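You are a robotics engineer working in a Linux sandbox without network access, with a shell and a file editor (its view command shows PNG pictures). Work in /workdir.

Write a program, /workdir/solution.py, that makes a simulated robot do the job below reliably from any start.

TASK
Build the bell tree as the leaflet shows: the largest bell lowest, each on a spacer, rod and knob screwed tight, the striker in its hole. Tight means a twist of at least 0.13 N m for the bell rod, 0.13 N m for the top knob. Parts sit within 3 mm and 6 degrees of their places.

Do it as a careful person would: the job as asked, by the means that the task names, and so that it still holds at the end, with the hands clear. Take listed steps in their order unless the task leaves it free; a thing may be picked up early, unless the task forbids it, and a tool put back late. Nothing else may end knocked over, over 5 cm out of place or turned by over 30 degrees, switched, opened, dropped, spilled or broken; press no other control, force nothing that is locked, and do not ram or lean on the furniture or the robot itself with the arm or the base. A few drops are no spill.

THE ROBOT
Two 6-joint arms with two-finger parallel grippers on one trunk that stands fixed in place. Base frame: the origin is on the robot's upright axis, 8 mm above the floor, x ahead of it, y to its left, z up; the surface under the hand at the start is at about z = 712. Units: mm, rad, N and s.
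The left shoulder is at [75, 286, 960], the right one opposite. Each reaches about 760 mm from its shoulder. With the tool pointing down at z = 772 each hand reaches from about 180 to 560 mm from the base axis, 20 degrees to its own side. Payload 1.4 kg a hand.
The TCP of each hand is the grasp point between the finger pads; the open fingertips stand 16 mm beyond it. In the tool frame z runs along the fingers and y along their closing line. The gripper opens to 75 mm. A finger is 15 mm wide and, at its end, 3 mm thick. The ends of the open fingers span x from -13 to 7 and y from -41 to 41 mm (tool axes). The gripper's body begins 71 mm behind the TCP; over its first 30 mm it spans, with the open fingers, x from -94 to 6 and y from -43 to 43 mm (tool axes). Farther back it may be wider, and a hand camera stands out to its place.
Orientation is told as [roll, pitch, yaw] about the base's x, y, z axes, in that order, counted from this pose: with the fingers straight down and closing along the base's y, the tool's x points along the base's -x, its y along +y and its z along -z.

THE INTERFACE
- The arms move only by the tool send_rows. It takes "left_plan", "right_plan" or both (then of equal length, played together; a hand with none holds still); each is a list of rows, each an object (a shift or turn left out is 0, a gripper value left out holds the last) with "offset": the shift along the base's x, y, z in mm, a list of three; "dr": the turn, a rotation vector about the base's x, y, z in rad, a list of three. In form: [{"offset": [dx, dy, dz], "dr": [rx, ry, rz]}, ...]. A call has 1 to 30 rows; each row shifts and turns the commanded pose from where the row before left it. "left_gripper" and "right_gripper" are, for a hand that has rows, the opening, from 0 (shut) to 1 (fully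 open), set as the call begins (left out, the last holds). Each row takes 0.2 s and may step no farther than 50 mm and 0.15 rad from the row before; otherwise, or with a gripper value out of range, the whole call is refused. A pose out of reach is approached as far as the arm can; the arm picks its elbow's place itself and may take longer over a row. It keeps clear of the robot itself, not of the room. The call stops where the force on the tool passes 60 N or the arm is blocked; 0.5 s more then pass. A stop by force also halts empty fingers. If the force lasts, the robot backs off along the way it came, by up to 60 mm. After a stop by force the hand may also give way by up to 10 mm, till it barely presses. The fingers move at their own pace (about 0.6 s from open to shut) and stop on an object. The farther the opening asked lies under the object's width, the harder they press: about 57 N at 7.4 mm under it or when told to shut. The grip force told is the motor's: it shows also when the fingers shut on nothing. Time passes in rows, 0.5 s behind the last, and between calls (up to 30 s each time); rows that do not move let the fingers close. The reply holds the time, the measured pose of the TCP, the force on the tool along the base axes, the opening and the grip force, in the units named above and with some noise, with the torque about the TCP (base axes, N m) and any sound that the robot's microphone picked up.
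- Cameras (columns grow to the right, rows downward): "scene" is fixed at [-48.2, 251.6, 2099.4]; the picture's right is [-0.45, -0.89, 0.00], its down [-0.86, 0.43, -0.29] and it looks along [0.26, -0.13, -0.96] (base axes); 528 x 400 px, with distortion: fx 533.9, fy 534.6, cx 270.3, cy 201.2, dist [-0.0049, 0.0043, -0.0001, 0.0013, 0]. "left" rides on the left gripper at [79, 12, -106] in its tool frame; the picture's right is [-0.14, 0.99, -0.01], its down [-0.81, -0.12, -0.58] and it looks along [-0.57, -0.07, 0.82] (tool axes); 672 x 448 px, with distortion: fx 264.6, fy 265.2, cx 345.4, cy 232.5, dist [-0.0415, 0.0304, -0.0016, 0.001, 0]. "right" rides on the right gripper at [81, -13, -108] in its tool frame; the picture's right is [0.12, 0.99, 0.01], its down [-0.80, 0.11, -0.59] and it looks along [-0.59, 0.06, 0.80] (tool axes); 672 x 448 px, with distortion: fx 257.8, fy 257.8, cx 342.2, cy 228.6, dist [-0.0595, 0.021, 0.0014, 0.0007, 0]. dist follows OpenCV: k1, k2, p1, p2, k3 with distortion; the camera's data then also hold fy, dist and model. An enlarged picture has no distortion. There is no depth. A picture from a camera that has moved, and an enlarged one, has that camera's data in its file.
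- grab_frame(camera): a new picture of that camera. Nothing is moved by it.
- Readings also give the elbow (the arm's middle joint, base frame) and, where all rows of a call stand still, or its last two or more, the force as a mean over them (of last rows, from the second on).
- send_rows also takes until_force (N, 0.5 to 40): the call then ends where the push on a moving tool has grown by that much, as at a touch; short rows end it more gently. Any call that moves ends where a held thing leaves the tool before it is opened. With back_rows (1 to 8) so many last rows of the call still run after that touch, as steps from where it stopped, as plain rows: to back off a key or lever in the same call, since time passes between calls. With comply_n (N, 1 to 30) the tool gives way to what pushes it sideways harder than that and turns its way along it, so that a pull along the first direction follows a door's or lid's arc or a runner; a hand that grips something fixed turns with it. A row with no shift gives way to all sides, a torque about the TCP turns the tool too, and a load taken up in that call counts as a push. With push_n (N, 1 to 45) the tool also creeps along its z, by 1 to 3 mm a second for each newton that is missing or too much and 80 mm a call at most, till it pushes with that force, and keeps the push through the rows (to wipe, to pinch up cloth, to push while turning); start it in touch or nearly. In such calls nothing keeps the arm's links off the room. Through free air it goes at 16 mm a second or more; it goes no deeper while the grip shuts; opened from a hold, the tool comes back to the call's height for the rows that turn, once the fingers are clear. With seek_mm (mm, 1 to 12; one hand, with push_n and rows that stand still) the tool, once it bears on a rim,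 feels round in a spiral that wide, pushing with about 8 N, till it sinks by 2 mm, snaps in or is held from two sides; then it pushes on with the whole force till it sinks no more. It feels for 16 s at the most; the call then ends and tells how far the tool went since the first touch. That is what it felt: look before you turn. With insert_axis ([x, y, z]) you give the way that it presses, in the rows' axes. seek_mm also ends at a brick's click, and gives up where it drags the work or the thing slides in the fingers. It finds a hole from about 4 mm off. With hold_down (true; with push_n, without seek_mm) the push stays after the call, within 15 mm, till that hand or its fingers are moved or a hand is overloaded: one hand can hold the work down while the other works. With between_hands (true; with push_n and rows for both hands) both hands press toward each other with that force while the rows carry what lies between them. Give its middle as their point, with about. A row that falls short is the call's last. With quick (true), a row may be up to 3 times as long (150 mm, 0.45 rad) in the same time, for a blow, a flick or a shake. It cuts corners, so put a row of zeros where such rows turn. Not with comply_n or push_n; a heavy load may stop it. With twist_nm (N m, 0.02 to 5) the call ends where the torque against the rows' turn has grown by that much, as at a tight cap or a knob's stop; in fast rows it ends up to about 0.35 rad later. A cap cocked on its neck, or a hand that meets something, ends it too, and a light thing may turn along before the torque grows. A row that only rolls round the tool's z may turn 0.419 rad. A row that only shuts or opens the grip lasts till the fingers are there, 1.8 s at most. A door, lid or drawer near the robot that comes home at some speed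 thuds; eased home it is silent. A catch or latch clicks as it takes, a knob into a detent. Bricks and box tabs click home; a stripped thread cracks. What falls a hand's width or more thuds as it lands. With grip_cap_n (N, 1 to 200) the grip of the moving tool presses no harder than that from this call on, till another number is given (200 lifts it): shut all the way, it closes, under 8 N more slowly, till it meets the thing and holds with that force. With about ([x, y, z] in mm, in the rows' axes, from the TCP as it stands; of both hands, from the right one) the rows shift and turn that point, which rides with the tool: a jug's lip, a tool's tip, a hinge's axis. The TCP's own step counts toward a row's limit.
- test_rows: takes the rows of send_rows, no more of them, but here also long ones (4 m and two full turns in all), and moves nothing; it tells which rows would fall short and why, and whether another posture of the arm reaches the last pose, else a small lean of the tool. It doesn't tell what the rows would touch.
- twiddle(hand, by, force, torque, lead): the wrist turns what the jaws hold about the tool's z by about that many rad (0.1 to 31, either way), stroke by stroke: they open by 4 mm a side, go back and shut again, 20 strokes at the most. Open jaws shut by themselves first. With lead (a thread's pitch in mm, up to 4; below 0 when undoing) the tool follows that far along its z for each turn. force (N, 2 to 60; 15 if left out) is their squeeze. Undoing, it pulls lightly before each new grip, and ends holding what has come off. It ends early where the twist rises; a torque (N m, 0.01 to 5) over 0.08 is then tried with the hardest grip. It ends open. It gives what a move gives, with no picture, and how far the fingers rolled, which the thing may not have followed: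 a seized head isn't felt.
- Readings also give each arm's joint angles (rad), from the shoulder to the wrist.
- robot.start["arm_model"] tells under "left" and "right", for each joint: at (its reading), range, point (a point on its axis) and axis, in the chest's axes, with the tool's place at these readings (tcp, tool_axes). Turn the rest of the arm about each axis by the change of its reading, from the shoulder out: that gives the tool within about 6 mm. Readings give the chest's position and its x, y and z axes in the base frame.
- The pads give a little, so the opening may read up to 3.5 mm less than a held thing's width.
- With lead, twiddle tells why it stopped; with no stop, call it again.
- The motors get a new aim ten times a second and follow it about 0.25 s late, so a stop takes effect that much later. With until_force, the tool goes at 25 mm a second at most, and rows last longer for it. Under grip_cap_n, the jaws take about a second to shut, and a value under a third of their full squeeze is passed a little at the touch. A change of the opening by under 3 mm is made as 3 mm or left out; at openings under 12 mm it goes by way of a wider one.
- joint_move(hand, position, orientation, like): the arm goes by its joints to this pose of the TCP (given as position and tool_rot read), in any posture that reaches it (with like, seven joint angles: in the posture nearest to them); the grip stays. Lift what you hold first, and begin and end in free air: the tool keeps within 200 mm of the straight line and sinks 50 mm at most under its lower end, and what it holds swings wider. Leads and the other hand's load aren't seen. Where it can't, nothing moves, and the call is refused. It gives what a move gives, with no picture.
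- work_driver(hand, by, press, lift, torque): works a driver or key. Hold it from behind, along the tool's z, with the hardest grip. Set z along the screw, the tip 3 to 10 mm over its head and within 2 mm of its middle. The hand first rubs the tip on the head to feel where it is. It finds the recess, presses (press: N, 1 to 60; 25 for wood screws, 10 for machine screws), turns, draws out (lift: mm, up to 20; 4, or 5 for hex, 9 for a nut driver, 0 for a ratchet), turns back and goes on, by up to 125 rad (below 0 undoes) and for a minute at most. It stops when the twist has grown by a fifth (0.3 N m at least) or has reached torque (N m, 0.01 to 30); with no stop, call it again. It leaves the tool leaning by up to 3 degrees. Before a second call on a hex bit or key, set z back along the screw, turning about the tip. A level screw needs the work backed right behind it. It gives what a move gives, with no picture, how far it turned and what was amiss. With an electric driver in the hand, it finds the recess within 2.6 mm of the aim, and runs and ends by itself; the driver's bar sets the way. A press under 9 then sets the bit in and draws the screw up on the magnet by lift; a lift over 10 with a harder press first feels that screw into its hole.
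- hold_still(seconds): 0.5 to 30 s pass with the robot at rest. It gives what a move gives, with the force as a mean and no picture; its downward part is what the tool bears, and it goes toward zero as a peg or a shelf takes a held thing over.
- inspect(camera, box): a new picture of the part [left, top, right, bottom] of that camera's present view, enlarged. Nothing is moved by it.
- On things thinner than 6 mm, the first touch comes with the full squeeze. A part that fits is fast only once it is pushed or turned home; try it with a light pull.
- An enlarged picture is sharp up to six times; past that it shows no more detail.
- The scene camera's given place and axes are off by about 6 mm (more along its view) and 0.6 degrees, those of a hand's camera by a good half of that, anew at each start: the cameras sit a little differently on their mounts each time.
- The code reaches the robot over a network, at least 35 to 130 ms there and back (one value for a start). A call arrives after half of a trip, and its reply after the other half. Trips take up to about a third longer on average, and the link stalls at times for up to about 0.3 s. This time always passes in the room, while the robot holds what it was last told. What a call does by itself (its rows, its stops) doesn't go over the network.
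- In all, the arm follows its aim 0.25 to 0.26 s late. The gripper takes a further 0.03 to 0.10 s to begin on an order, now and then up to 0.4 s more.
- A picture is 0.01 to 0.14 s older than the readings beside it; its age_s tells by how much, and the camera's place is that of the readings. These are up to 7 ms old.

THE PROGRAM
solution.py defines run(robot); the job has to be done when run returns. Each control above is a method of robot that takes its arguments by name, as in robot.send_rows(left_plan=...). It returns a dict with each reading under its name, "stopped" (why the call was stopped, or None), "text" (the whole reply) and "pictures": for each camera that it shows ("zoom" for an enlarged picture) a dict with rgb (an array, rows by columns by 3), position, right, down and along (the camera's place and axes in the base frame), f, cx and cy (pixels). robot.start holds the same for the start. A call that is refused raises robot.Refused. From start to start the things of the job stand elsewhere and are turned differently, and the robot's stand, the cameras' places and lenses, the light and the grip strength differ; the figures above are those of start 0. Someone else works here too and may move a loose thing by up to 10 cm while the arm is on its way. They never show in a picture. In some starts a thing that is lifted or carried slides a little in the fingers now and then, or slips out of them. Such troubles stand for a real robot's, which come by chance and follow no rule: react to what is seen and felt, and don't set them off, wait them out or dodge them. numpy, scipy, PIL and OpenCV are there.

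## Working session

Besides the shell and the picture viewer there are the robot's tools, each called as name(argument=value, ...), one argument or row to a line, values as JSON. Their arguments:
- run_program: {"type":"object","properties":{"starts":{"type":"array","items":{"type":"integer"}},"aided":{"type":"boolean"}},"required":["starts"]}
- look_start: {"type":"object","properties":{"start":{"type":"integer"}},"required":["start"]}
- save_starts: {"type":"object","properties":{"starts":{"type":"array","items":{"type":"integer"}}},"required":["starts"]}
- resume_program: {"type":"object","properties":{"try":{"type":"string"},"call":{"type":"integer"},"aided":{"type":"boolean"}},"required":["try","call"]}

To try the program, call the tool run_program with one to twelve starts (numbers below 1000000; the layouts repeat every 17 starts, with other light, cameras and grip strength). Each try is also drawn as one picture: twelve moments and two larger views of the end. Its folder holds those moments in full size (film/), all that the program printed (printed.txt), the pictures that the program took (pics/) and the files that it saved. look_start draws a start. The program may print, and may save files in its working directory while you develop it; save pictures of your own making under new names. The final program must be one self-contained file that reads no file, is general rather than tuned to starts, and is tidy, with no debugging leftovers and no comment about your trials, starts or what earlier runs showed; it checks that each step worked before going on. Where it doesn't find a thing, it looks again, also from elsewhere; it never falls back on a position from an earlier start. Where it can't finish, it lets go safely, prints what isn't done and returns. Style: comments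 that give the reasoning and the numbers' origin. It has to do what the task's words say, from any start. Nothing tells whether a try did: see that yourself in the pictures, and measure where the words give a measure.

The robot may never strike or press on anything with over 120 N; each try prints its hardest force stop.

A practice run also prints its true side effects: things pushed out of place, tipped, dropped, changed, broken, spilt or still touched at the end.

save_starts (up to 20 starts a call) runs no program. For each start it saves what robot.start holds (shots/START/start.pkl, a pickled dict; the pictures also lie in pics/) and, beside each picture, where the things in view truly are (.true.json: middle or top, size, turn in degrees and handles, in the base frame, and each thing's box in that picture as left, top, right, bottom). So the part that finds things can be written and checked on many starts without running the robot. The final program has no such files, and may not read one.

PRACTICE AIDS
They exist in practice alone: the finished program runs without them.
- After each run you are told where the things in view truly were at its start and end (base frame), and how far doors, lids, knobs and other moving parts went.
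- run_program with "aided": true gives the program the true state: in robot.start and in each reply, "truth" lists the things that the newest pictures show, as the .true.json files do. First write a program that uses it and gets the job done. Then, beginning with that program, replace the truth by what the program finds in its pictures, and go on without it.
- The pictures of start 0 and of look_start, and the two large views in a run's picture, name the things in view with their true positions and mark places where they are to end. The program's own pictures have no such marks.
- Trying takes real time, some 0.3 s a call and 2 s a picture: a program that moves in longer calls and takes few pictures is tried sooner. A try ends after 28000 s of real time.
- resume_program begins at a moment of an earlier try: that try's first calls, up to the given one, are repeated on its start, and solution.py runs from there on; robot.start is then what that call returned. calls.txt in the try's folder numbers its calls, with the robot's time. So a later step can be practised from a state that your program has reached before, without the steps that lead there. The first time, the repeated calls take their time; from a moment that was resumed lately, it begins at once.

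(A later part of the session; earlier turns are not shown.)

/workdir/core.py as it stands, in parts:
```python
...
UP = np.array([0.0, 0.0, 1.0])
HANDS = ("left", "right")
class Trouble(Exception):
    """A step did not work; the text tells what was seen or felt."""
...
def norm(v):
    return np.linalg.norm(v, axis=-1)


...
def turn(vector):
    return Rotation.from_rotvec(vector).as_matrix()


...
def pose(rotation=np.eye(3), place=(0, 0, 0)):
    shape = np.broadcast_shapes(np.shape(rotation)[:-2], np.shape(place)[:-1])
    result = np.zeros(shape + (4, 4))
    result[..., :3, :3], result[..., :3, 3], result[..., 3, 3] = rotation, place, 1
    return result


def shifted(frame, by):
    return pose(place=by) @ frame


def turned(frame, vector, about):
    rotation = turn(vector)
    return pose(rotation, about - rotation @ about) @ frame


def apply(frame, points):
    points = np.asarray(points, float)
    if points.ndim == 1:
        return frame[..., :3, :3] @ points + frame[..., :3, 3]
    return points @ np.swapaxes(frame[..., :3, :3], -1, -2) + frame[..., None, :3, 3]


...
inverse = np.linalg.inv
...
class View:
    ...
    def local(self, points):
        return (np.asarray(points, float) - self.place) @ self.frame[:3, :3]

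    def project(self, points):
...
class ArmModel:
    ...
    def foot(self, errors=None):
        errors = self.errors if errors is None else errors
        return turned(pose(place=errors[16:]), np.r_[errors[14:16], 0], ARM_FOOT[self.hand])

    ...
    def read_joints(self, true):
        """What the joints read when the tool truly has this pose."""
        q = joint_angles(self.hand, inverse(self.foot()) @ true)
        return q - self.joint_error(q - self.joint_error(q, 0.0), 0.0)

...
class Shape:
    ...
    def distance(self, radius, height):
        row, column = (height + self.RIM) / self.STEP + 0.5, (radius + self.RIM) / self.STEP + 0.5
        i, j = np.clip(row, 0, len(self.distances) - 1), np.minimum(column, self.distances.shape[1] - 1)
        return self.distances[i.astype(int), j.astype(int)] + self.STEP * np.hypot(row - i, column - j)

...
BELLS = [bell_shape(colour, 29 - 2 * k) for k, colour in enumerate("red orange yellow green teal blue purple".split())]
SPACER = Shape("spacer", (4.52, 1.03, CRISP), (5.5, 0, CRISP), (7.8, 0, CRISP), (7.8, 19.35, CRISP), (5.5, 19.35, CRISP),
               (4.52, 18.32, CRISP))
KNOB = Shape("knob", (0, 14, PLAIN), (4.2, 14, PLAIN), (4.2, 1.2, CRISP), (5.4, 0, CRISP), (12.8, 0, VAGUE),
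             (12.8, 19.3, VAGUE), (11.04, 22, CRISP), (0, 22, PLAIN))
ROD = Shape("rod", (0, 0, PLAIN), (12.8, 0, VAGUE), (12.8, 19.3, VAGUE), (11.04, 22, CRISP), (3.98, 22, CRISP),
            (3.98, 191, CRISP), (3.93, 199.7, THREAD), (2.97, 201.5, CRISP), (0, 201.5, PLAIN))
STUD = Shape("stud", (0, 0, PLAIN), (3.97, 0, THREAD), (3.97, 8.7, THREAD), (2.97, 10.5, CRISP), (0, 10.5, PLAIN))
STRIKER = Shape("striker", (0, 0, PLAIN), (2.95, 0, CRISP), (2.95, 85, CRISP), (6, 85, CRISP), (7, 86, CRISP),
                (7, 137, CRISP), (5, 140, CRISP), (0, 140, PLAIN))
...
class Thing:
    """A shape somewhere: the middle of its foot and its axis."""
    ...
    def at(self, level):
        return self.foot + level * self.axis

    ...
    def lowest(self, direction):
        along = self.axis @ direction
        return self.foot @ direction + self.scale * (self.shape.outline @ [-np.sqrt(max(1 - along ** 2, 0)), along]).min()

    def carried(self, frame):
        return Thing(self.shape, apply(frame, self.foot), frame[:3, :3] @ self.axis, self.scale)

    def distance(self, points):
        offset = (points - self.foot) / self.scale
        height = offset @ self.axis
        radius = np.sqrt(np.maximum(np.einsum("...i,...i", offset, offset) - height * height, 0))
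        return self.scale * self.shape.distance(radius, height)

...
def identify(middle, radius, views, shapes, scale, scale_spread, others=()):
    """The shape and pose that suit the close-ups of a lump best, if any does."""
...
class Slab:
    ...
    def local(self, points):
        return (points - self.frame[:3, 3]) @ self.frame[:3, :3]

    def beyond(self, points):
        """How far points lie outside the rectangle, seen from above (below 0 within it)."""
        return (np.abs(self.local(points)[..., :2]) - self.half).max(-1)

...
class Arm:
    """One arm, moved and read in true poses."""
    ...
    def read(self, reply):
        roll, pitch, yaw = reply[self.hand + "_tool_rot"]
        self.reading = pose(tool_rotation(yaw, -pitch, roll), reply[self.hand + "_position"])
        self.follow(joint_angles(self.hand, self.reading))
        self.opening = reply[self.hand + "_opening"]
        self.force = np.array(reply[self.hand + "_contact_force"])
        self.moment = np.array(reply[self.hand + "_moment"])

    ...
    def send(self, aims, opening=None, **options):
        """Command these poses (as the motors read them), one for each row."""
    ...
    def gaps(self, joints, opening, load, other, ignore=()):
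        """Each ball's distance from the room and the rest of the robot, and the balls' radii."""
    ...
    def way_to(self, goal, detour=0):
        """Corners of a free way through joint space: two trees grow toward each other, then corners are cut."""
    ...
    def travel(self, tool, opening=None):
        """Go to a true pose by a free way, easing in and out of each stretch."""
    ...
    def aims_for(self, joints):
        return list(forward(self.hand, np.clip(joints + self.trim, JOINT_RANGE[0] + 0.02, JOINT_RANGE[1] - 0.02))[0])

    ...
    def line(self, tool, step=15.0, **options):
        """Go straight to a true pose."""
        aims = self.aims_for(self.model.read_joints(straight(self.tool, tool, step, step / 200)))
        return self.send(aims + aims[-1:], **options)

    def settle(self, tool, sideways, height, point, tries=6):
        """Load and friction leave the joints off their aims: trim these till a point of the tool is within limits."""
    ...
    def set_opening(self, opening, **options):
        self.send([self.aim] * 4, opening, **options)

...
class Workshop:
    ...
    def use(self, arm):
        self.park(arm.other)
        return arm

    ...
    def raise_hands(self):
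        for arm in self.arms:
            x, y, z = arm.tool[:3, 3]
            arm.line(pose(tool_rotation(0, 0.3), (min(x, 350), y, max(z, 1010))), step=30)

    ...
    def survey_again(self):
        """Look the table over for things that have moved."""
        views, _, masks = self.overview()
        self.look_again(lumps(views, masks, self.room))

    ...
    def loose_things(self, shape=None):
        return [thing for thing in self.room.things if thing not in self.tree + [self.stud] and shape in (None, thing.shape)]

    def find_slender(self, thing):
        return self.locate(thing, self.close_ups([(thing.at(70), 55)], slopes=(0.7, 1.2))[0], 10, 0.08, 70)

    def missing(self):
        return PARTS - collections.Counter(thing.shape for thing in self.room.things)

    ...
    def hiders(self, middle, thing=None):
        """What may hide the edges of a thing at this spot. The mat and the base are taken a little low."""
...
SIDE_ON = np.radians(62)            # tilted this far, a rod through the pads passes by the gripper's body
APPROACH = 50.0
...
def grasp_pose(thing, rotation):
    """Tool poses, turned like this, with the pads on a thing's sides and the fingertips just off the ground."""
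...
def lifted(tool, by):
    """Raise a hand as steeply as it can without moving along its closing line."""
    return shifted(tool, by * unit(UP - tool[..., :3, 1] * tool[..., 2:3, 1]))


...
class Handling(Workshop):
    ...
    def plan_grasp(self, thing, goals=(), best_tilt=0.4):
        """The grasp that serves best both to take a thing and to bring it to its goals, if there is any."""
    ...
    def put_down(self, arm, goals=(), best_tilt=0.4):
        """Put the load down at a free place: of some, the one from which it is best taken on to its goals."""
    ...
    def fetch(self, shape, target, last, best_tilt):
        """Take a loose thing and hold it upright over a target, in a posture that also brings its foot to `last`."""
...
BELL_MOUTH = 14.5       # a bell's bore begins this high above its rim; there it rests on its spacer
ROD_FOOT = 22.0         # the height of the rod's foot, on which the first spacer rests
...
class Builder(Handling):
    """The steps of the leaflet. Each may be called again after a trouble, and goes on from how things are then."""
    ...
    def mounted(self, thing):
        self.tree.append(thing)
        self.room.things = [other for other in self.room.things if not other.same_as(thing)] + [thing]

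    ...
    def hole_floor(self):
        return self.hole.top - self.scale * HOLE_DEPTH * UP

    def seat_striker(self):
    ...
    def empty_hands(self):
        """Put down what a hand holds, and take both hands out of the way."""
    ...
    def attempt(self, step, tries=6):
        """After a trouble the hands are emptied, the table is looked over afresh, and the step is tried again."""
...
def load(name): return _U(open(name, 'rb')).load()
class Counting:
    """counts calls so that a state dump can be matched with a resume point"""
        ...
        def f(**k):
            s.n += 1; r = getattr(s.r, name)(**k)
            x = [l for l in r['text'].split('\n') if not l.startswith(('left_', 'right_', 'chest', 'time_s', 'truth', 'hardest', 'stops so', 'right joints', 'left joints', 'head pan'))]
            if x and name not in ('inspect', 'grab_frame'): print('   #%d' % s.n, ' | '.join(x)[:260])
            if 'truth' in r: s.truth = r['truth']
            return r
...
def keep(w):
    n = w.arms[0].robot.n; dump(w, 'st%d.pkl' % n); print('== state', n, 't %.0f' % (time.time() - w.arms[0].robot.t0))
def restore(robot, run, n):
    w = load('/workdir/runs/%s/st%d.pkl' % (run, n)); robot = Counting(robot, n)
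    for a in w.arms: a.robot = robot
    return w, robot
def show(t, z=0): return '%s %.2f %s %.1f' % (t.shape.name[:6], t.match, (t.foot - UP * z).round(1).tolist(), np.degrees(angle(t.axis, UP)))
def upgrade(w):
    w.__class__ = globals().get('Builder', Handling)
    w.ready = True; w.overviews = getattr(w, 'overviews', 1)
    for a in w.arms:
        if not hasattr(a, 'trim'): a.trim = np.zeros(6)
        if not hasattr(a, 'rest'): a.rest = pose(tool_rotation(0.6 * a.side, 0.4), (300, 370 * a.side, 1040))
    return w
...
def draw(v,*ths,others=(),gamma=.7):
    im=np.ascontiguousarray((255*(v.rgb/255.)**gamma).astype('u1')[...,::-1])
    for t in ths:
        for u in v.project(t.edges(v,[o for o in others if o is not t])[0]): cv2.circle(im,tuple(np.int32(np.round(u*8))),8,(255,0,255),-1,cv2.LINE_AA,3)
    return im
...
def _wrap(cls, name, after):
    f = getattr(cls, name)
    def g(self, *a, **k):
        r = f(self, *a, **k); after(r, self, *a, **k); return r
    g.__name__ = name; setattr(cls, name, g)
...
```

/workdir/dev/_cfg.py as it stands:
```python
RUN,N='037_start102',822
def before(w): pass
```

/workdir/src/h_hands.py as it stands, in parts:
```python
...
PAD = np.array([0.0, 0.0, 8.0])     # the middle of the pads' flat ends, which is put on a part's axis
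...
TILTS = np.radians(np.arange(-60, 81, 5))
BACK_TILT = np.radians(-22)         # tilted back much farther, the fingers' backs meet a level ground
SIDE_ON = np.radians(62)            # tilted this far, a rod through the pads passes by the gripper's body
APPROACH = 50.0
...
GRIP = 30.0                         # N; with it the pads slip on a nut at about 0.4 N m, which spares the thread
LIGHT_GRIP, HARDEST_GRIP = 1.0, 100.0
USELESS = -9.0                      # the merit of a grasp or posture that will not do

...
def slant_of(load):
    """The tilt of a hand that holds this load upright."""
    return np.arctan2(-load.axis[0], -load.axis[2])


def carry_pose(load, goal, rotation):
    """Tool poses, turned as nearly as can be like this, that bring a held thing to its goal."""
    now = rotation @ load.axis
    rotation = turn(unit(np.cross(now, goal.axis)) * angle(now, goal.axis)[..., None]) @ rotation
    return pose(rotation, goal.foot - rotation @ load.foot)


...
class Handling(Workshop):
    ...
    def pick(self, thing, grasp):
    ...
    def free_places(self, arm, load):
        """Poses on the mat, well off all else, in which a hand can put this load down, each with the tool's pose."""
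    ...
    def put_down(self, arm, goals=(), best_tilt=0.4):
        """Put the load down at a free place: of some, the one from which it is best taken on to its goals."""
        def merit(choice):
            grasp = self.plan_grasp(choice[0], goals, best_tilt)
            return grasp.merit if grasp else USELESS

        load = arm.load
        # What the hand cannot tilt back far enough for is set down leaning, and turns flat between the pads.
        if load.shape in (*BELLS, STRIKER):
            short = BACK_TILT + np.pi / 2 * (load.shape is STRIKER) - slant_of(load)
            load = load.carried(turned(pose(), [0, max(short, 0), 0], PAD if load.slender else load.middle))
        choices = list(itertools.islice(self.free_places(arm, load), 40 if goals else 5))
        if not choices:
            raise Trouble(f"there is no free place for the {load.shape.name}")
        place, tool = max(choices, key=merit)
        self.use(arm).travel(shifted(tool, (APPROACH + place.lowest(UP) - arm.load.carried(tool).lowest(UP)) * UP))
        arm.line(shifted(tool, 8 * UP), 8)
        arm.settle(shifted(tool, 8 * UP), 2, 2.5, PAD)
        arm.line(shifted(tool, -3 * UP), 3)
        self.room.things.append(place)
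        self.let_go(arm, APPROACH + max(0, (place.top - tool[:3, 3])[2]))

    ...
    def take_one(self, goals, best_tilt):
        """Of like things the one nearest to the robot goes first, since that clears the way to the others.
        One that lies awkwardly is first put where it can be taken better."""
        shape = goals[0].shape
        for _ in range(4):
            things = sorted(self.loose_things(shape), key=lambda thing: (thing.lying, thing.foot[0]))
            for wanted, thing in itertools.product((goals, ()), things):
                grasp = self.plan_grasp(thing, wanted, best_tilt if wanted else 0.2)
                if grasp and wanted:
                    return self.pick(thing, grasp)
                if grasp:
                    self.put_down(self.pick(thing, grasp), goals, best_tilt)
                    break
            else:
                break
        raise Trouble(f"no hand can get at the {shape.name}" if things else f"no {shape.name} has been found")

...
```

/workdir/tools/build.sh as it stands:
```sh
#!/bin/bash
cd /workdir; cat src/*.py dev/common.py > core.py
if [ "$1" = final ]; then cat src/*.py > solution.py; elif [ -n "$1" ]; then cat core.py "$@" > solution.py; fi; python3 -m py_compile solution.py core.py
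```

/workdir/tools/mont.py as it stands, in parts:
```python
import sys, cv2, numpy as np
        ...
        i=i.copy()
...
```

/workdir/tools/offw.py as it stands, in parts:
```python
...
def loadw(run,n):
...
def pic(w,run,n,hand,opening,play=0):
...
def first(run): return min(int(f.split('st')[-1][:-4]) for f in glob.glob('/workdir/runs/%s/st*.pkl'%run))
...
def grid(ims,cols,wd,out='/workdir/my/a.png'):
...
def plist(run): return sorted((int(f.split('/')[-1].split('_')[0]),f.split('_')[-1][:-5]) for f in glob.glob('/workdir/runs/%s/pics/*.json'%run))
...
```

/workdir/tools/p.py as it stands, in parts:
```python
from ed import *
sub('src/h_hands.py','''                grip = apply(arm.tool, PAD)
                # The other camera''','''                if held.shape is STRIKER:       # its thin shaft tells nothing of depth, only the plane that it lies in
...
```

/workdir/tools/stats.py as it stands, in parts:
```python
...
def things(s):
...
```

```bash
cd /workdir && cat tools/off.py; sed -n 29,45p tools/offw.py; cat > tools/t_dist.py <<'E'
from offw import *
im=np.full((560,1100,3),255,'u1'); col=dict(red=(0,0,255),orange=(0,140,255),yellow=(0,210,210),green=(0,160,0),teal=(160,160,0),blue=(255,0,0),purple=(160,0,160))
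P=lambda p:(int(550-p[1]),int(280-p[0]))
runs={}
for d in sorted(glob.glob('/workdir/runs/0[34]*')):
    r=d.split('/')[-1]
    if glob.glob(d+'/st1[4-9]?.pkl') and int(r[:3])>=37: runs[int(r.split('start')[1])%17]=r
print(runs); gaps=[]
for L,r in sorted(runs.items()):
    w=loadw(r,first(r)); mat=w.room.mat
    cv2.rectangle(im,P(mat.half),P(-mat.half),(200,200,200))
    b=mat.local(apply(w.room.beam.frame,[[131,-425,0],[131,425,0]])); cv2.line(im,P(b[0]),P(b[1]),(0,0,0))
    lf=w.room.leaflet; b=mat.local(apply(lf.frame,[[s*lf.half[0],t*lf.half[1],0] for s in (-1,1) for t in (-1,1)])); b=b[np.argsort(b[:,2])]; cv2.line(im,P(b[0]),P(b[1]),(150,150,150))
    b=mat.local(w.room.battens.frame[:3,3])[:2]; cv2.rectangle(im,P(b+w.room.battens.half),P(b-w.room.battens.half),(100,150,200))
    ts=[t for t in w.room.things if t.shape not in (STRIKER,STUD)]
    for t in ts:
        cv2.circle(im,P(mat.local(t.at(10))),int(t.radius),col.get(t.shape.name.split()[0],(0,0,0) if t.shape is KNOB else (60,100,150)),-1 if t.shape is KNOB else 2 if t.shape in BELLS else 1,cv2.LINE_AA)
        gaps.append((min(norm((t.at(10)-o.at(10))[:2])-t.radius-o.radius for o in ts if o is not t),w.room.battens.beyond(t.at(10))-t.radius))
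print(np.sort(gaps,0)[:14].T.round())
cv2.imwrite('/workdir/my/a.png',im)
E
python3 tools/t_dist.py
```

```text
import sys,pickle,glob,time,os; sys.path[:0]=['/workdir','/workdir/tools']
os.system('/workdir/tools/build.sh')
from core import *
import core; core._k[0]=-1
from stats import things
from mont import mont
np.set_printoptions(precision=2,suppress=True,linewidth=200)
    A,B=[],[]
    for t in things(start%17):
        for th in w.room.things:
            if th.shape.name.split()[0] in t['name'] and th.shape in (SPACER,*BELLS) and norm((th.middle-t['centre'])[:2])<30: A.append(th.middle);B.append(t['centre'])
    A,B=np.array(A),np.array(B); a,b=A[:,0]+1j*A[:,1],B[:,0]+1j*B[:,1]; yaw=np.angle(np.sum((b-b.mean())*np.conj(a-a.mean())))
    R=turn(UP*yaw); return pose(R,(B.mean(0)-R@A.mean(0))*[1,1,0])
{0: '037_start102', 2: '037_start104', 5: '039_start107', 10: '039_start112', 1: '041_start120', 9: '040_start111', 6: '041_start108', 3: '043_start105', 4: '043_start106', 7: '043_start109', 8: '043_start110', 11: '048_start113', 12: '048_start114', 13: '048_start115', 14: '048_start116', 15: '048_start117', 16: '048_start118'}
[[11. 11. 12. 12. 14. 14. 16. 16. 17. 17. 17. 17. 18. 18.]
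 [ 1.  5.  5.  5.  6.  6.  6.  7.  7.  7.  9.  9. 10. 10.]]
```

View /workdir/my/a.png

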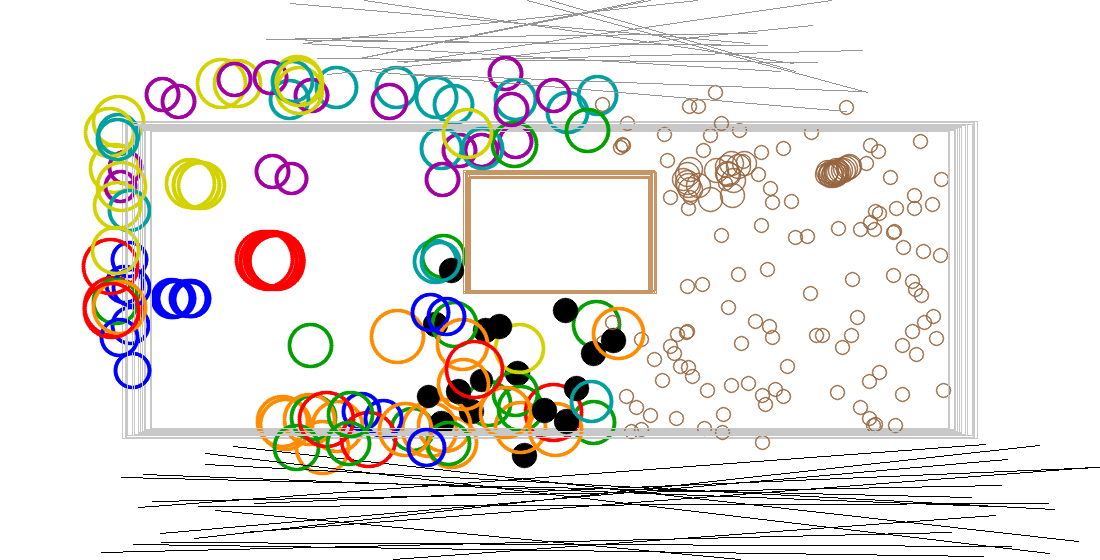

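```bash
cd /workdir && cat > tools/t_cross.py <<'E'
from offw import *
RUNS={0: '037_start102', 2: '037_start104', 5: '039_start107', 10: '039_start112', 1: '041_start120', 9: '040_start111', 6: '041_start108', 3: '043_start105', 4: '043_start106', 7: '043_start109', 8: '043_start110', 11: '048_start113', 12: '048_start114', 13: '048_start115', 14: '048_start116', 15: '048_start117', 16: '048_start118'}
def make(A,B):
    w=upgrade(loadw(RUNS[A],first(RUNS[A]))); v=loadw(RUNS[B],first(RUNS[B])); w.second_try=False
    k=np.r_[w.room.mat.half/v.room.mat.half,1]; ts=[w.stud]
    for t in v.loose_things():
        t=t.carried(inverse(v.room.mat.frame)); t=Thing(t.shape,t.foot*k,t.axis,w.scale).carried(w.room.mat.frame)
        lack=max(24-w.room.beam.beyond(t.middle),0)
        if lack>0 or w.room.leaflet.distance(t.at(10))<t.radius+3: return None
        ts.append(t)
    w.room.things=ts; w.room.unknown=[]; return w
def take(w,shape,target,last,tilt):
    goals=[Thing(shape,f,UP,w.scale) for f in (target.top+40*UP,last+4*UP)]
    ths=sorted(w.loose_things(shape),key=lambda t:(t.lying,t.foot[0]))
    for w.second_try in (False,True):
      for wanted,t in itertools.product((goals,()),ths):
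        g=w.plan_grasp(t,wanted,tilt if wanted else .2)
        if g:
            out='' if wanted else ' reloc'
            if w.second_try: out+=' second'
            arm=g.arm; arm.opening=g.opening
            for a in w.arms: a.joints=a.model.read_joints(a.rest)
            try: arm.way_to(arm.model.read_joints(lifted(grasp_pose(g.way,g.rotation),APPROACH*(3 if shape is ROD else 1))))
            except OutOfReach: out+=' NOWAY'
            w.room.things.remove(t); return out and '%s[%s m%.1f]'%(out,show(t),g.merit)
    w.room.things.remove(ths[0]); return ' FAIL[%s beam %.0f]'%(show(ths[0]),w.room.beam.beyond(ths[0].middle))
def sim(w):
    out=take(w,ROD,w.stud,w.stud.foot,SIDE_ON+.05); rod=Thing(ROD,w.stud.foot,UP,w.scale); w.mounted(rod)
    for shape in [s for b in BELLS for s in (SPACER,b)]:
        below=w.tree[-1]; mouth=w.scale*BELL_MOUTH*(shape in BELLS)
        ring=Thing(shape,(rod.at(w.scale*ROD_FOOT) if below is rod else below.top)-mouth*UP,UP,w.scale)
        out+=take(w,shape,rod,max(ring.foot,rod.top-100*UP,key=lambda p:p[2]),np.interp((rod.top-ring.foot)[2],(80,130),(.5,.85))); w.mounted(ring)
    out+=take(w,KNOB,rod,w.tree[-1].top,.55); w.mounted(Thing(KNOB,w.tree[-1].top,UP,w.scale))
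    return out+take(w,STRIKER,w.hole,w.hole_floor(),.5)
if __name__=='__main__':
    for A in range(int(sys.argv[1]),17,2):
        for B in range(17):
            if A!=B:
                w=make(A,B)
                print(A,B,sim(w) if w else 'skip',flush=True)
E
export OMP_NUM_THREADS=1 OPENBLAS_NUM_THREADS=1; (python3 tools/t_cross.py 0 > my/cross0.txt 2>&1 &) ; sleep 5; python3 tools/t_cross.py 1 > my/cross1.txt 2>&1; sleep 100; cat my/cross?.txt | wc -l
```

```text
272
```

```bash
cd /workdir && cat my/cross?.txt > my/cross.txt; for k in skip reloc second NOWAY FAIL; do echo $k $(grep -c $k my/cross.txt); done; grep "FAIL\|NOWAY\|second" my/cross.txt | sed -E 's/ reloc\[[^]]*\][^]]*\]//g' | cut -c1-200
```

```text
skip 13
reloc 122
second 2
NOWAY 0
FAIL 0
4 0  reloc second[knob 0.00 [206.2, 28.8, 722.8] 90.6 m-0.3]
1 0  reloc second[knob 0.00 [191.9, 140.4, 718.9] 90.6 m-0.2]
```

```bash
cd /workdir; cat dev/e11.py; grep -l "slipped\|left the tool" runs/*/printed.txt
```

```text
def run(robot):
    w,robot=restore(robot,'041_start108',146); upgrade(w)
    todo={ROD:20,SPACER:170,BELLS[0]:170,STRIKER:20}
    pick=Handling.pick
    def p(w,thing,grasp):
        arm=pick(w,thing,grasp)
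        if thing.shape in todo:
            up=todo.pop(thing.shape); way=np.array([-35 if thing.foot[0]>400 else 50,0,0])
            arm.line(shifted(arm.tool,way+up*UP)); print('DROP',thing.shape.name)
            arm.line(turned(shifted(arm.tool,way),[.3*thing.slender,0,0],arm.tool[:3,3]),25); arm.line(shifted(arm.tool,way/2),8,opening=arm.opening+12); arm.set_opening(0)
        return arm
    Handling.pick=p
    _wrap(Workshop,'survey_again',lambda r,w: (print('SURVEY',[show(t) for t in w.room.things[-2:]],[s.name for s in w.missing()],[(s.frame[:3,3].round().tolist(),s.half[0].round()) for s in w.room.unknown]),keep(w)))
    st=w.steps()
    for _,s in [st[1],st[2],st[3],('',w.seat_striker)]:
        try: w.attempt(s,3); keep(w)
        except Exception:
            import traceback; print(traceback.format_exc()[-600:])
    print(' '*2500)
runs/039_start112/printed.txt
runs/042_start108/printed.txt
runs/048_start113/printed.txt
```

```bash
cd /workdir && cat > dev/e14.py <<'E'
def run(robot):
  try:
    robot=Counting(robot); w=Builder(robot); w.raise_hands(); w.attempt(w.get_ready)
    rng=np.random.default_rng(int(w.scale*1e5)); rod=Thing(ROD,w.stud.foot,UP,w.scale); w.mounted(rod)
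    armed=[None]; send=Arm.send
    def s(arm,aims,opening=None,**k):
        if arm.load is not None and armed[0] is not None:
            armed[0]-=1
            if armed[0]<0:
                armed[0]=None; n=rng.integers(2,max(3,int(.7*len(aims)))); send(arm,aims[:n]); held=arm.load.carried(arm.tool)
                print('DROP',show(held,w.room.mat.top)); send(arm,aims[n:n+3],arm.opening+6); arm.set_opening(0)
                arm.load=None; raise Trouble('regripped')
        return send(arm,aims,opening,**k)
    Arm.send=s
    _wrap(Workshop,'survey_again',lambda r,w: (print('SURVEY',[show(t,w.room.mat.top) for t in w.room.things[-1:]],[s.name for s in w.missing()],[(s.frame[:2,3].round().tolist(),int(s.half[0])) for s in w.room.unknown]),keep(w)))
    for shape in (*BELLS,SPACER,KNOB,STRIKER):
        armed[0]=rng.integers(2)
        def step():
            arm=w.fetch(shape,rod,rod.top-(5 if shape is KNOB else 60)*UP,.6) if shape is not STRIKER else w.seat_striker()
            print('OK',shape.name)
            if arm: w.put_down(arm)
        try: w.attempt(step,4)
        except Trouble as t:
            print('FAILED',shape.name,t); w.empty_hands()
  except Exception:
    import traceback; print('FAILED',traceback.format_exc()[-900:])
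  print(' '*2500)
E
tools/build.sh dev/e14.py
```

```text
(no output)
```

run_program(
  starts=[110,113,117],
  aided=true,
)

```text
start 110: the program ran to its end; ended at 1090 s after 540 calls; force stops 0; side effects: bell orange is still touched; picture: runs/049_start110/film.png
truly, at the start (base frame, mm): wooden spacer middle [410.0, -236.0, 738.0], turned 10.0 degrees; red banded bell middle [441.0, 351.0, 737.0], turned -91.0 degrees; wooden spacer middle [561.0, -127.0, 738.0], turned 161.0 degrees; orange banded bell middle [273.0, 175.0, 737.0], turned 12.0 degrees; wooden spacer middle [583.0, -233.0, 724.0], turned 143.0 degrees; yellow banded bell middle [570.0, 504.0, 731.0], turned 94.0 degrees; wooden spacer middle [295.0, -164.0, 738.0], turned 58.0 degrees; green banded bell middle [283.0, 305.0, 737.0], turned 133.0 degrees; wooden spacer middle [398.0, -193.0, 738.0], turned -82.0 degrees; teal banded bell middle [599.0, 177.0, 723.0], turned 1.0 degrees; wooden spacer middle [317.0, -75.0, 738.0], turned 25.0 degrees; blue banded bell middle [415.0, 484.0, 737.0], turned -44.0 degrees; wooden spacer middle [533.0, -54.0, 738.0], turned -41.0 degrees; purple banded bell middle [622.0, 107.0, 723.0], turned 163.0 degrees; bell striker middle [521.0, -233.0, 797.0], turned -91.0 degrees; bell rod middle [521.0, -103.0, 827.0], turned 120.0 degrees
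truly, at the end (base frame, mm): wooden spacer middle [410.0, -236.0, 738.0], turned 10.0 degrees; red banded bell middle [423.0, 268.0, 737.0], turned -119.0 degrees; wooden spacer middle [561.0, -127.0, 738.0], turned 161.0 degrees; orange banded bell middle [460.0, 62.0, 991.0], turned -106.0 degrees; wooden spacer middle [583.0, -233.0, 724.0], turned 143.0 degrees; yellow banded bell middle [557.0, 506.0, 731.0], turned -164.0 degrees; wooden spacer middle [295.0, -164.0, 738.0], turned 58.0 degrees; green banded bell middle [283.0, 305.0, 737.0], turned 133.0 degrees; wooden spacer middle [398.0, -193.0, 738.0], turned -82.0 degrees; teal banded bell middle [599.0, 177.0, 723.0], turned 1.0 degrees; wooden spacer middle [317.0, -75.0, 738.0], turned 25.0 degrees; blue banded bell middle [415.0, 484.0, 737.0], turned -44.0 degrees; wooden spacer middle [533.0, -54.0, 738.0], turned -41.0 degrees; purple banded bell middle [622.0, 107.0, 723.0], turned 163.0 degrees; bell striker middle [521.0, -233.0, 797.0], turned -91.0 degrees; bell rod middle [521.0, -103.0, 827.0], turned 120.0 degrees

start 113: the program ran to its end; ended at 2860 s after 1462 calls; force stops 0; side effects: none; picture: runs/049_start113/film.png
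truly, at the start (base frame, mm): wooden spacer middle [241.0, -190.0, 721.0], turned -48.0 degrees; red banded bell middle [250.0, 246.0, 734.0], turned 72.0 degrees; wooden spacer middle [271.0, -60.0, 734.0], turned 38.0 degrees; orange banded bell middle [330.0, 113.0, 734.0], turned -121.0 degrees; wooden spacer middle [476.0, -317.0, 734.0], turned -46.0 degrees; yellow banded bell middle [576.0, 284.0, 721.0], turned 152.0 degrees; wooden spacer middle [295.0, -201.0, 734.0], turned -62.0 degrees; green banded bell middle [323.0, 265.0, 734.0], turned -88.0 degrees; wooden spacer middle [444.0, -141.0, 734.0], turned -155.0 degrees; teal banded bell middle [411.0, 138.0, 734.0], turned 91.0 degrees; wooden spacer middle [340.0, -166.0, 734.0], turned -1.0 degrees; blue banded bell middle [292.0, 439.0, 721.0], turned -159.0 degrees; wooden spacer middle [268.0, -297.0, 734.0], turned -168.0 degrees; purple banded bell middle [489.0, 289.0, 734.0], turned -88.0 degrees; bell striker middle [510.0, -248.0, 790.0], turned -88.0 degrees; bell rod middle [513.0, -144.0, 818.0], turned -51.0 degrees
truly, at the end (base frame, mm): wooden spacer middle [231.0, -170.0, 719.0], turned 30.0 degrees; red banded bell middle [414.0, 266.0, 734.0], turned 152.0 degrees; wooden spacer middle [346.0, -240.0, 734.0], turned -6.0 degrees; orange banded bell middle [472.0, 196.0, 734.0], turned -91.0 degrees; wooden spacer middle [476.0, -317.0, 734.0], turned -46.0 degrees; yellow banded bell middle [387.0, 373.0, 734.0], turned 171.0 degrees; wooden spacer middle [295.0, -201.0, 734.0], turned -62.0 degrees; green banded bell middle [316.0, 17.0, 734.0], turned -69.0 degrees; wooden spacer middle [444.0, -141.0, 734.0], turned -155.0 degrees; teal banded bell middle [337.0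, -86.0, 734.0], turned 103.0 degrees; wooden spacer middle [340.0, -166.0, 734.0], turned -1.0 degrees; blue banded bell middle [330.0, 196.0, 734.0], turned -171.0 degrees; wooden spacer middle [268.0, -297.0, 734.0], turned -168.0 degrees; purple banded bell middle [424.0, -240.0, 734.0], turned -155.0 degrees; bell striker middle [449.0, -36.0, 793.0], turned 106.0 degrees; bell rod middle [513.0, -144.0, 818.0], turned -51.0 degrees

start 117: the program ran to its end; ended at 3590 s after 1731 calls; force stops 0; side effects: none; picture: runs/049_start117/film.png
truly, at the start (base frame, mm): wooden spacer middle [291.0, -331.0, 748.0], turned -13.0 degrees; red banded bell middle [332.0, 93.0, 748.0], turned -131.0 degrees; wooden spacer middle [385.0, -344.0, 748.0], turned 170.0 degrees; orange banded bell middle [384.0, 448.0, 745.0], turned 119.0 degrees; wooden spacer middle [561.0, -46.0, 748.0], turned 22.0 degrees; yellow banded bell middle [568.0, 107.0, 748.0], turned 54.0 degrees; wooden spacer middle [576.0, -345.0, 748.0], turned -23.0 degrees; green banded bell middle [285.0, 214.0, 748.0], turned -92.0 degrees; wooden spacer middle [441.0, -323.0, 748.0], turned -107.0 degrees; teal banded bell middle [552.0, 454.0, 744.0], turned 172.0 degrees; wooden spacer middle [513.0, -359.0, 748.0], turned 148.0 degrees; blue banded bell middle [395.0, 392.0, 748.0], turned -88.0 degrees; wooden spacer middle [587.0, -147.0, 748.0], turned 178.0 degrees; purple banded bell middle [609.0, 24.0, 734.0], turned -85.0 degrees; bell striker middle [546.0, -274.0, 807.0], turned -88.0 degrees; bell rod middle [531.0, -161.0, 838.0], turned 118.0 degrees
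truly, at the end (base frame, mm): wooden spacer middle [461.0, 185.0, 748.0], turned -13.0 degrees; red banded bell middle [351.0, -212.0, 748.0], turned -123.0 degrees; wooden spacer middle [385.0, -344.0, 748.0], turned 170.0 degrees; orange banded bell middle [433.0, 311.0, 748.0], turned 41.0 degrees; wooden spacer middle [777.0, -318.0, 732.0], turned -16.0 degrees; yellow banded bell middle [452.0, -236.0, 748.0], turned 174.0 degrees; wooden spacer middle [576.0, -345.0, 748.0], turned -23.0 degrees; green banded bell middle [406.0, 223.0, 748.0], turned -50.0 degrees; wooden spacer middle [441.0, -323.0, 748.0], turned -107.0 degrees; teal banded bell middle [345.0, 68.0, 748.0], turned 61.0 degrees; wooden spacer middle [513.0, -360.0, 748.0], turned 148.0 degrees; blue banded bell middle [329.0, -104.0, 748.0], turned -171.0 degrees; wooden spacer middle [587.0, -147.0, 748.0], turned 178.0 degrees; purple banded bell middle [362.0, 158.0, 748.0], turned -171.0 degrees; bell striker middle [602.0, -274.0, 732.0], turned 3.0 degrees; bell rod middle [531.0, -161.0, 838.0], turned 118.0 degrees
```

```bash
cd /workdir; for d in runs/049*; do echo == $d; grep "DROP\|SURVEY\|FAILED\|^OK\|Trying\|Error" $d/printed.txt | grep -v slipped | cut -c1-170; done
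```

```text
== runs/049_start110
DROP red be 0.00 [548.8, 445.4, 372.0] 54.1
SURVEY ['red be 0.85 [744.7, 433.2, 6.3] 179.9'] [] []
Trying again: the red bell is no longer where it was.
SURVEY ['red be 0.88 [348.4, 335.3, 18.9] 179.7'] [] []
Trying again: the red bell is no longer where it was.
SURVEY ['red be 0.88 [358.9, 221.9, 17.9] 179.8'] [] []
FAILED red bell the red bell is no longer where it was
DROP orange 0.00 [261.7, 177.0, 11.2] 0.9
SURVEY ['red be 0.85 [417.1, 270.0, 17.5] 179.5'] [] []
OK orange bell
Trying again: there is no free place for the orange bell.
Trying again: there is no free place for the orange bell.
FAILED orange bell there is no free place for the orange bell
FAILED ~^^^^^
    print('FAILED',shape.name,t); w.empty_hands()
== runs/049_start113
SURVEY ['red be 0.90 [231.4, 256.4, -0.1] 0.2'] [] []
Trying again: the red bell is no longer where it was.
SURVEY ['red be 0.85 [269.7, 203.1, 0.1] 0.1'] [] []
DROP red be 0.00 [261.5, 203.6, 14.9] 1.0
SURVEY ['red be 0.88 [261.9, 204.5, -0.2] 0.2'] [] []
OK red bell
DROP orange 0.00 [310.6, 130.8, 12.0] 1.5
SURVEY ['red be 0.87 [394.5, 284.2, -0.2] 0.1'] [] []
OK orange bell
DROP yellow 0.00 [551.7, 263.3, 63.0] 1.1
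SURVEY ['yellow 0.83 [561.8, 261.4, -14.1] 0.2'] [] []
OK yellow bell
DROP green  0.00 [295.9, 276.3, 24.0] 1.1
SURVEY ['green  0.87 [296.7, 277.0, 1.0] 0.2'] [] []
SURVEY ['green  0.93 [288.2, 276.0, -0.3] 0.4'] [] []
OK green bell
DROP teal b 0.00 [394.9, 150.2, 48.8] 1.4
SURVEY ['teal b 0.88 [394.2, 152.2, 0.5] 0.2'] [] []
OK teal bell
DROP blue b 0.00 [333.7, 417.2, 58.5] 1.8
SURVEY ['teal b 0.87 [336.6, -73.3, -0.7] 0.2'] [] []
OK blue bell
DROP purple 0.00 [464.4, 311.7, 9.3] 0.3
SURVEY ['purple 0.85 [464.2, 312.8, 0.4] 0.2'] [] []
OK purple bell
DROP spacer 0.00 [248.0, -178.2, 8.9] 1.2
SURVEY ['spacer 0.67 [242.7, -171.4, -5.0] 88.7'] [] []
OK spacer
DROP knob 0.00 [259.5, 157.3, 15.2] 1.1
SURVEY ['spacer 0.73 [239.7, -170.9, -5.0] 88.2'] [] []
OK knob
DROP strike 0.00 [449.9, -217.4, 105.3] 49.9
SURVEY ['spacer 0.71 [239.5, -170.1, -6.0] 88.2'] ['striker'] [([472.0, -58.0], 20)]
Trying again: no striker has been found.
SURVEY ['strike 0.58 [454.6, -165.9, -4.2] 84.9'] [] []
OK striker
== runs/049_start117
DROP red be 0.00 [328.6, 87.4, 19.7] 0.8
SURVEY ['red be 0.86 [327.9, 87.3, -0.3] 0.0'] [] []
OK red bell
DROP orange 0.00 [389.1, 436.0, 22.1] 27.0
SURVEY ['orange 0.89 [389.8, 436.2, -3.7] 23.7'] [] []
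OK orange bell
DROP yellow 0.00 [581.2, 64.7, 91.3] 5.1
SURVEY ['yellow 0.83 [641.2, 57.4, 5.4] 179.6'] [] []
Trying again: the yellow bell is no longer where it was.
SURVEY ['yellow 0.88 [535.4, 254.2, 17.6] 179.8'] [] []
Trying again: the yellow bell is no longer where it was.
SURVEY ['yellow 0.89 [320.7, -66.4, 15.3] 179.4'] [] []
FAILED yellow bell the yellow bell is no longer where it was
DROP green  0.00 [284.9, 206.8, 26.9] 0.6
SURVEY ['green  0.88 [285.7, 207.4, -0.2] 0.4'] [] []
OK green bell
DROP teal b 0.00 [553.4, 431.4, 40.1] 34.2
SURVEY ['teal b 0.86 [545.1, 432.1, -2.2] 35.2'] [] []
OK teal bell
DROP blue b 0.00 [404.6, 378.4, 13.8] 0.3
SURVEY ['teal b 0.90 [346.9, 56.9, 0.0] 0.3'] [] []
OK blue bell
DROP purple 0.00 [541.0, -46.3, 189.9] 12.4
SURVEY ['spacer 0.67 [763.2, -353.3, -1.7] 89.5'] [] []
Trying again: the purple bell is no longer where it was.
SURVEY ['spacer 0.76 [764.1, -353.0, -3.4] 88.7'] [] []
Trying again: the purple bell is no longer where it was.
SURVEY ['purple 0.85 [423.2, -155.9, 15.3] 179.8'] [] []
FAILED purple bell the purple bell is no longer where it was
DROP spacer 0.00 [278.4, -341.2, 26.4] 0.9
SURVEY ['purple 0.83 [367.7, 146.3, 18.3] 179.7'] [] []
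OK spacer
DROP knob 0.00 [392.7, -63.6, 188.7] 14.6
SURVEY ['knob 0.73 [443.4, -112.1, 9.4] 90.5'] [] []
OK knob
DROP strike 0.00 [667.7, 34.6, 317.2] 45.3
SURVEY ['knob 0.80 [359.5, -31.9, -4.3] 0.3'] ['striker'] [([586.0, -270.0], 20), ([598.0, -262.0], 20), ([598.0, -246.0], 20)]
Trying again: no striker has been found.
SURVEY ['knob 0.80 [359.5, -31.9, -4.3] 0.3'] ['striker'] [([586.0, -262.0], 20), ([586.0, -240.0], 20), ([598.0, -254.0], 20)]
Trying again: no striker has been found.
SURVEY ['knob 0.80 [359.5, -31.9, -4.3] 0.3'] ['striker'] [([586.0, -270.0], 20), ([586.0, -242.0], 20), ([598.0, -260.0], 20), ([594.0, -356.0], 20)]
FAILED striker no striker has been found
```

```bash
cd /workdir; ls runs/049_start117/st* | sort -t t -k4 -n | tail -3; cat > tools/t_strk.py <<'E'
from offw import *
run='049_start117'; n=max(int(f.split('st')[-1][:-4]) for f in glob.glob('/workdir/runs/%s/st*.pkl'%run)); w=loadw(run,n)
L=plist(run); k=max(i for i,(m,h) in enumerate(L) if h in HANDS); print(L[k:])
vs=[pic(w,run,m,'right',2) for m,h in L[k+1:]]
ims=[]
for s in w.room.unknown:
    p=s.frame[:3,3]-205*UP; own=[v for v in vs if norm(v.project(p)-v.size/2)<40][:2]
    core.GOOD_MATCH=0.1; t=identify(p,7,own,w.missing(),w.scale,1e-4,w.hiders(p)); print(p,len(own),t and (show(t),t.axis))
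    ims+=[draw(v,*[t]*bool(t)) for v in own]
grid(ims,4,330)
E
python3 tools/t_strk.py
```

```text
runs/049_start117/st1564.pkl
runs/049_start117/st1639.pkl
runs/049_start117/st1726.pkl
[(1788, 'right'), (1790, 'zoom'), (1791, 'zoom'), (1792, 'zoom'), (1793, 'zoom'), (1795, 'zoom'), (1797, 'zoom'), (1798, 'zoom'), (1801, 'zoom'), (1803, 'zoom'), (1805, 'zoom')]
[ 585.5  -270.    746.63] 2 ('strike 0.33 [593.3, -195.9, 738.7] 79.6', array([-0.11, -0.98,  0.18]))
[ 585.5  -242.    746.63] 2 ('strike 0.32 [596.2, -140.6, 725.3] 87.1', array([-0.02, -1.  ,  0.05]))
[ 597.5  -260.    732.63] 2 ('strike 0.35 [590.5, -366.0, 736.4] 87.2', array([-0.03,  1.  ,  0.05]))
[ 593.5  -356.    732.63] 2 ('strike 0.29 [593.1, -255.3, 732.6] 96.3', array([ 0.04, -0.99, -0.11]))
```

View /workdir/my/a.png

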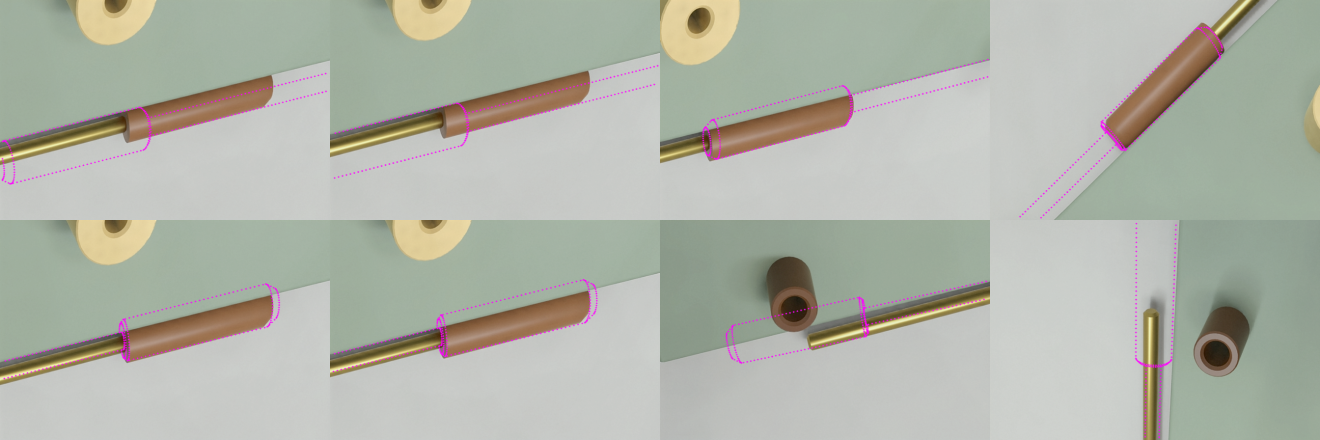

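```bash
cd /workdir && cp -r src my/src_048 && python3 - <<'E'
p='src/h_hands.py'; s=open(p).read()
s=s.replace('''BACK_TILT = np.radians(-22)         # tilted back much farther, the fingers' backs meet a level ground
''','''LOW_TILTS = np.radians((-22, 42))   # tilted much farther, the fingers' backs or the camera meet a level ground
''')
s=s.replace('''LIGHT_GRIP, HARDEST_GRIP = 1.0, 100.0
''','''LIGHT_GRIP, HINGE_GRIP = 1.0, 4.0   # these just bear the striker and a bell, and let them turn between the pads
HARDEST_GRIP = 100.0
''')
s=s.replace('''def carry_pose(load''','''def rolling_down(load):
    """What a hand cannot tilt far enough for is set down on its edge, and rolled flat with the pads as a hinge.
    Gives the load as it then lies in the fingers, and for each stage on the way its pose and the turn to the next."""
    tilt = slant_of(load) % np.pi - np.pi / 2 if load.shape is STRIKER else slant_of(load)
    may_lie = load.shape is ROD or (load.lying and load.shape in (SPACER, KNOB))
    whole = 0 if may_lie else np.clip(tilt, *LOW_TILTS) - tilt
    turns, step = np.linspace(0, whole, int(abs(whole) / 0.1) + 2, retstep=True)
    return [load.carried(turned(pose(), [0, by, 0], PAD if load.slender else load.middle)) for by in turns], step


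def rolling_way(stages, step, tool):
    """Tool poses that roll a load through these stages and end in this one: like a wheel's hub, the hinge
    advances by its height times the turn."""
    heights = np.array([apply(tool, PAD)[2] - stage.carried(tool).lowest(UP) for stage in stages])
    to_go = step * (heights.sum() - heights.cumsum())
    return shifted(tool, np.outer(heights - heights[-1], UP) - np.outer(to_go, np.cross(tool[:3, 1], UP)))


def carry_pose(load''',1)
s=s.replace('''    Gives the load as it then lies in the fingers, and for each stage on the way its pose and the turn to the next."""''','''    Gives its poses in the fingers stage by stage, and the turn from one to the next."""''')
a=s.index("        load = arm.load\n        # What the hand cannot"); b=s.index("        self.room.things.append(place)")
s=s[:a]+'''        stages, step = rolling_down(arm.load)
        choices = list(itertools.islice(self.free_places(arm, stages[-1]), 40 if goals else 5))
        if not choices:
            raise Trouble(f"there is no free place for the {arm.load.shape.name}")
        place, tool = max(choices, key=merit)
        way = shifted(rolling_way(stages, step, tool), -4 * UP)     # the soft arm presses with about a newton a millimetre
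        self.use(arm).travel(shifted(way[0], APPROACH * UP))
        arm.line(shifted(way[0], 12 * UP), 8)
        arm.settle(shifted(way[0], 12 * UP), 2, 2, PAD)
        arm.line(way[0], 3)
        arm.send(arm.aims_for(arm.model.read_joints(way)), 0, grip_cap_n=HINGE_GRIP)
'''+s[b:]
s=s.replace('''                grasp = self.plan_grasp(thing, wanted, best_tilt if wanted else 0.2)
''','''                # Upside down it is taken with the hand well tilted, so that tilting back begins to turn it over.
                grasp = self.plan_grasp(thing, wanted, best_tilt if wanted else 0.9 if thing.axis[2] < -0.6 else 0.2)
''')
open(p,'w').write(s)
open('dev/e15.py','w').write('''def run(robot):
  try:
    w,robot=restore(robot,'049_start110',N); upgrade(w); rod=w.tree[0]; w.second_try=False
    def tr(n): return [(t.get('centre'),t.get('tilt')) for t in robot.truth if n in t['name']][:1]
    _wrap(Workshop,'survey_again',lambda r,w: (print('SURVEY',[show(t,w.room.mat.top) for t in w.room.things[-1:]],[s.name for s in w.missing()],[(s.frame[:2,3].round().tolist(),int(s.half[0])) for s in w.room.unknown]),keep(w)))
    for shape in (BELLS[0],BELLS[1],BELLS[3],BELLS[5],BELLS[6],KNOB,STRIKER):
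        if shape is not BELLS[0]:
            t=w.loose_things(shape)[0]
            if t.slender: w.find_slender(t)
            arm=w.pick(t,w.plan_grasp(t,(),.5 if t.slender else .9)); l=arm.load
            if not t.slender: arm.load=Thing(shape,l.top,-l.axis,l.scale)
            w.put_down(arm); w.survey_again()
        def step():
            arm=w.fetch(shape,rod,rod.top-(5 if shape is KNOB else 60)*UP,.85) if shape is not STRIKER else w.seat_striker()
            print('OK',shape.name)
            if arm: w.put_down(arm)
        try: w.attempt(step,4)
        except Trouble as t:
            print('FAILED',shape.name,t); w.empty_hands()
  except Exception:
    import traceback; print('FAILED',traceback.format_exc()[-900:])
  print(' '*2500)
''')
E
ls runs/049_start110/st*
```

```text
runs/049_start110/st247.pkl
runs/049_start110/st341.pkl
runs/049_start110/st423.pkl
runs/049_start110/st521.pkl
```

```bash
cd /workdir && echo "N=247" > dev/_cfg.py; tools/build.sh dev/_cfg.py dev/e15.py
```

```text
(no output)
```

resume_program(
  try="049_start110",
  call=247,
  aided=true,
)

```text
start 110: the program ran to its end; ended at 4870 s after 2070 calls; force stops 0; side effects: the hand isn't clear of bell striker; picture: runs/050_start110/film.png
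truly, at the start (base frame, mm): wooden spacer middle [410.0, -236.0, 738.0], turned 10.0 degrees; red banded bell middle [441.0, 351.0, 737.0], turned -91.0 degrees; wooden spacer middle [561.0, -127.0, 738.0], turned 161.0 degrees; orange banded bell middle [273.0, 175.0, 737.0], turned 12.0 degrees; wooden spacer middle [583.0, -233.0, 724.0], turned 143.0 degrees; yellow banded bell middle [570.0, 504.0, 731.0], turned 94.0 degrees; wooden spacer middle [295.0, -164.0, 738.0], turned 58.0 degrees; green banded bell middle [283.0, 305.0, 737.0], turned 133.0 degrees; wooden spacer middle [398.0, -193.0, 738.0], turned -82.0 degrees; teal banded bell middle [599.0, 177.0, 723.0], turned 1.0 degrees; wooden spacer middle [317.0, -75.0, 738.0], turned 25.0 degrees; blue banded bell middle [415.0, 484.0, 737.0], turned -44.0 degrees; wooden spacer middle [533.0, -54.0, 738.0], turned -41.0 degrees; purple banded bell middle [622.0, 107.0, 723.0], turned 163.0 degrees; bell striker middle [521.0, -233.0, 797.0], turned -91.0 degrees; bell rod middle [521.0, -103.0, 827.0], turned 120.0 degrees
truly, at the end (base frame, mm): wooden spacer middle [410.0, -236.0, 738.0], turned 10.0 degrees; red banded bell middle [501.0, 262.0, 737.0], turned -98.0 degrees; wooden spacer middle [561.0, -127.0, 738.0], turned 161.0 degrees; orange banded bell middle [398.0, 343.0, 737.0], turned -67.0 degrees; wooden spacer middle [583.0, -233.0, 724.0], turned 143.0 degrees; yellow banded bell middle [557.0, 506.0, 731.0], turned -164.0 degrees; wooden spacer middle [295.0, -164.0, 738.0], turned 58.0 degrees; green banded bell middle [310.0, 101.0, 737.0], turned -108.0 degrees; wooden spacer middle [398.0, -193.0, 738.0], turned -82.0 degrees; teal banded bell middle [599.0, 177.0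, 723.0], turned 1.0 degrees; wooden spacer middle [317.0, -75.0, 738.0], turned 25.0 degrees; blue banded bell middle [469.0, 422.0, 737.0], turned 58.0 degrees; wooden spacer middle [533.0, -54.0, 738.0], turned -41.0 degrees; purple banded bell middle [473.0, -289.0, 737.0], turned -84.0 degrees; bell striker middle [463.0, -8.0, 801.0], turned -37.0 degrees; bell rod middle [521.0, -103.0, 827.0], turned 120.0 degrees
```

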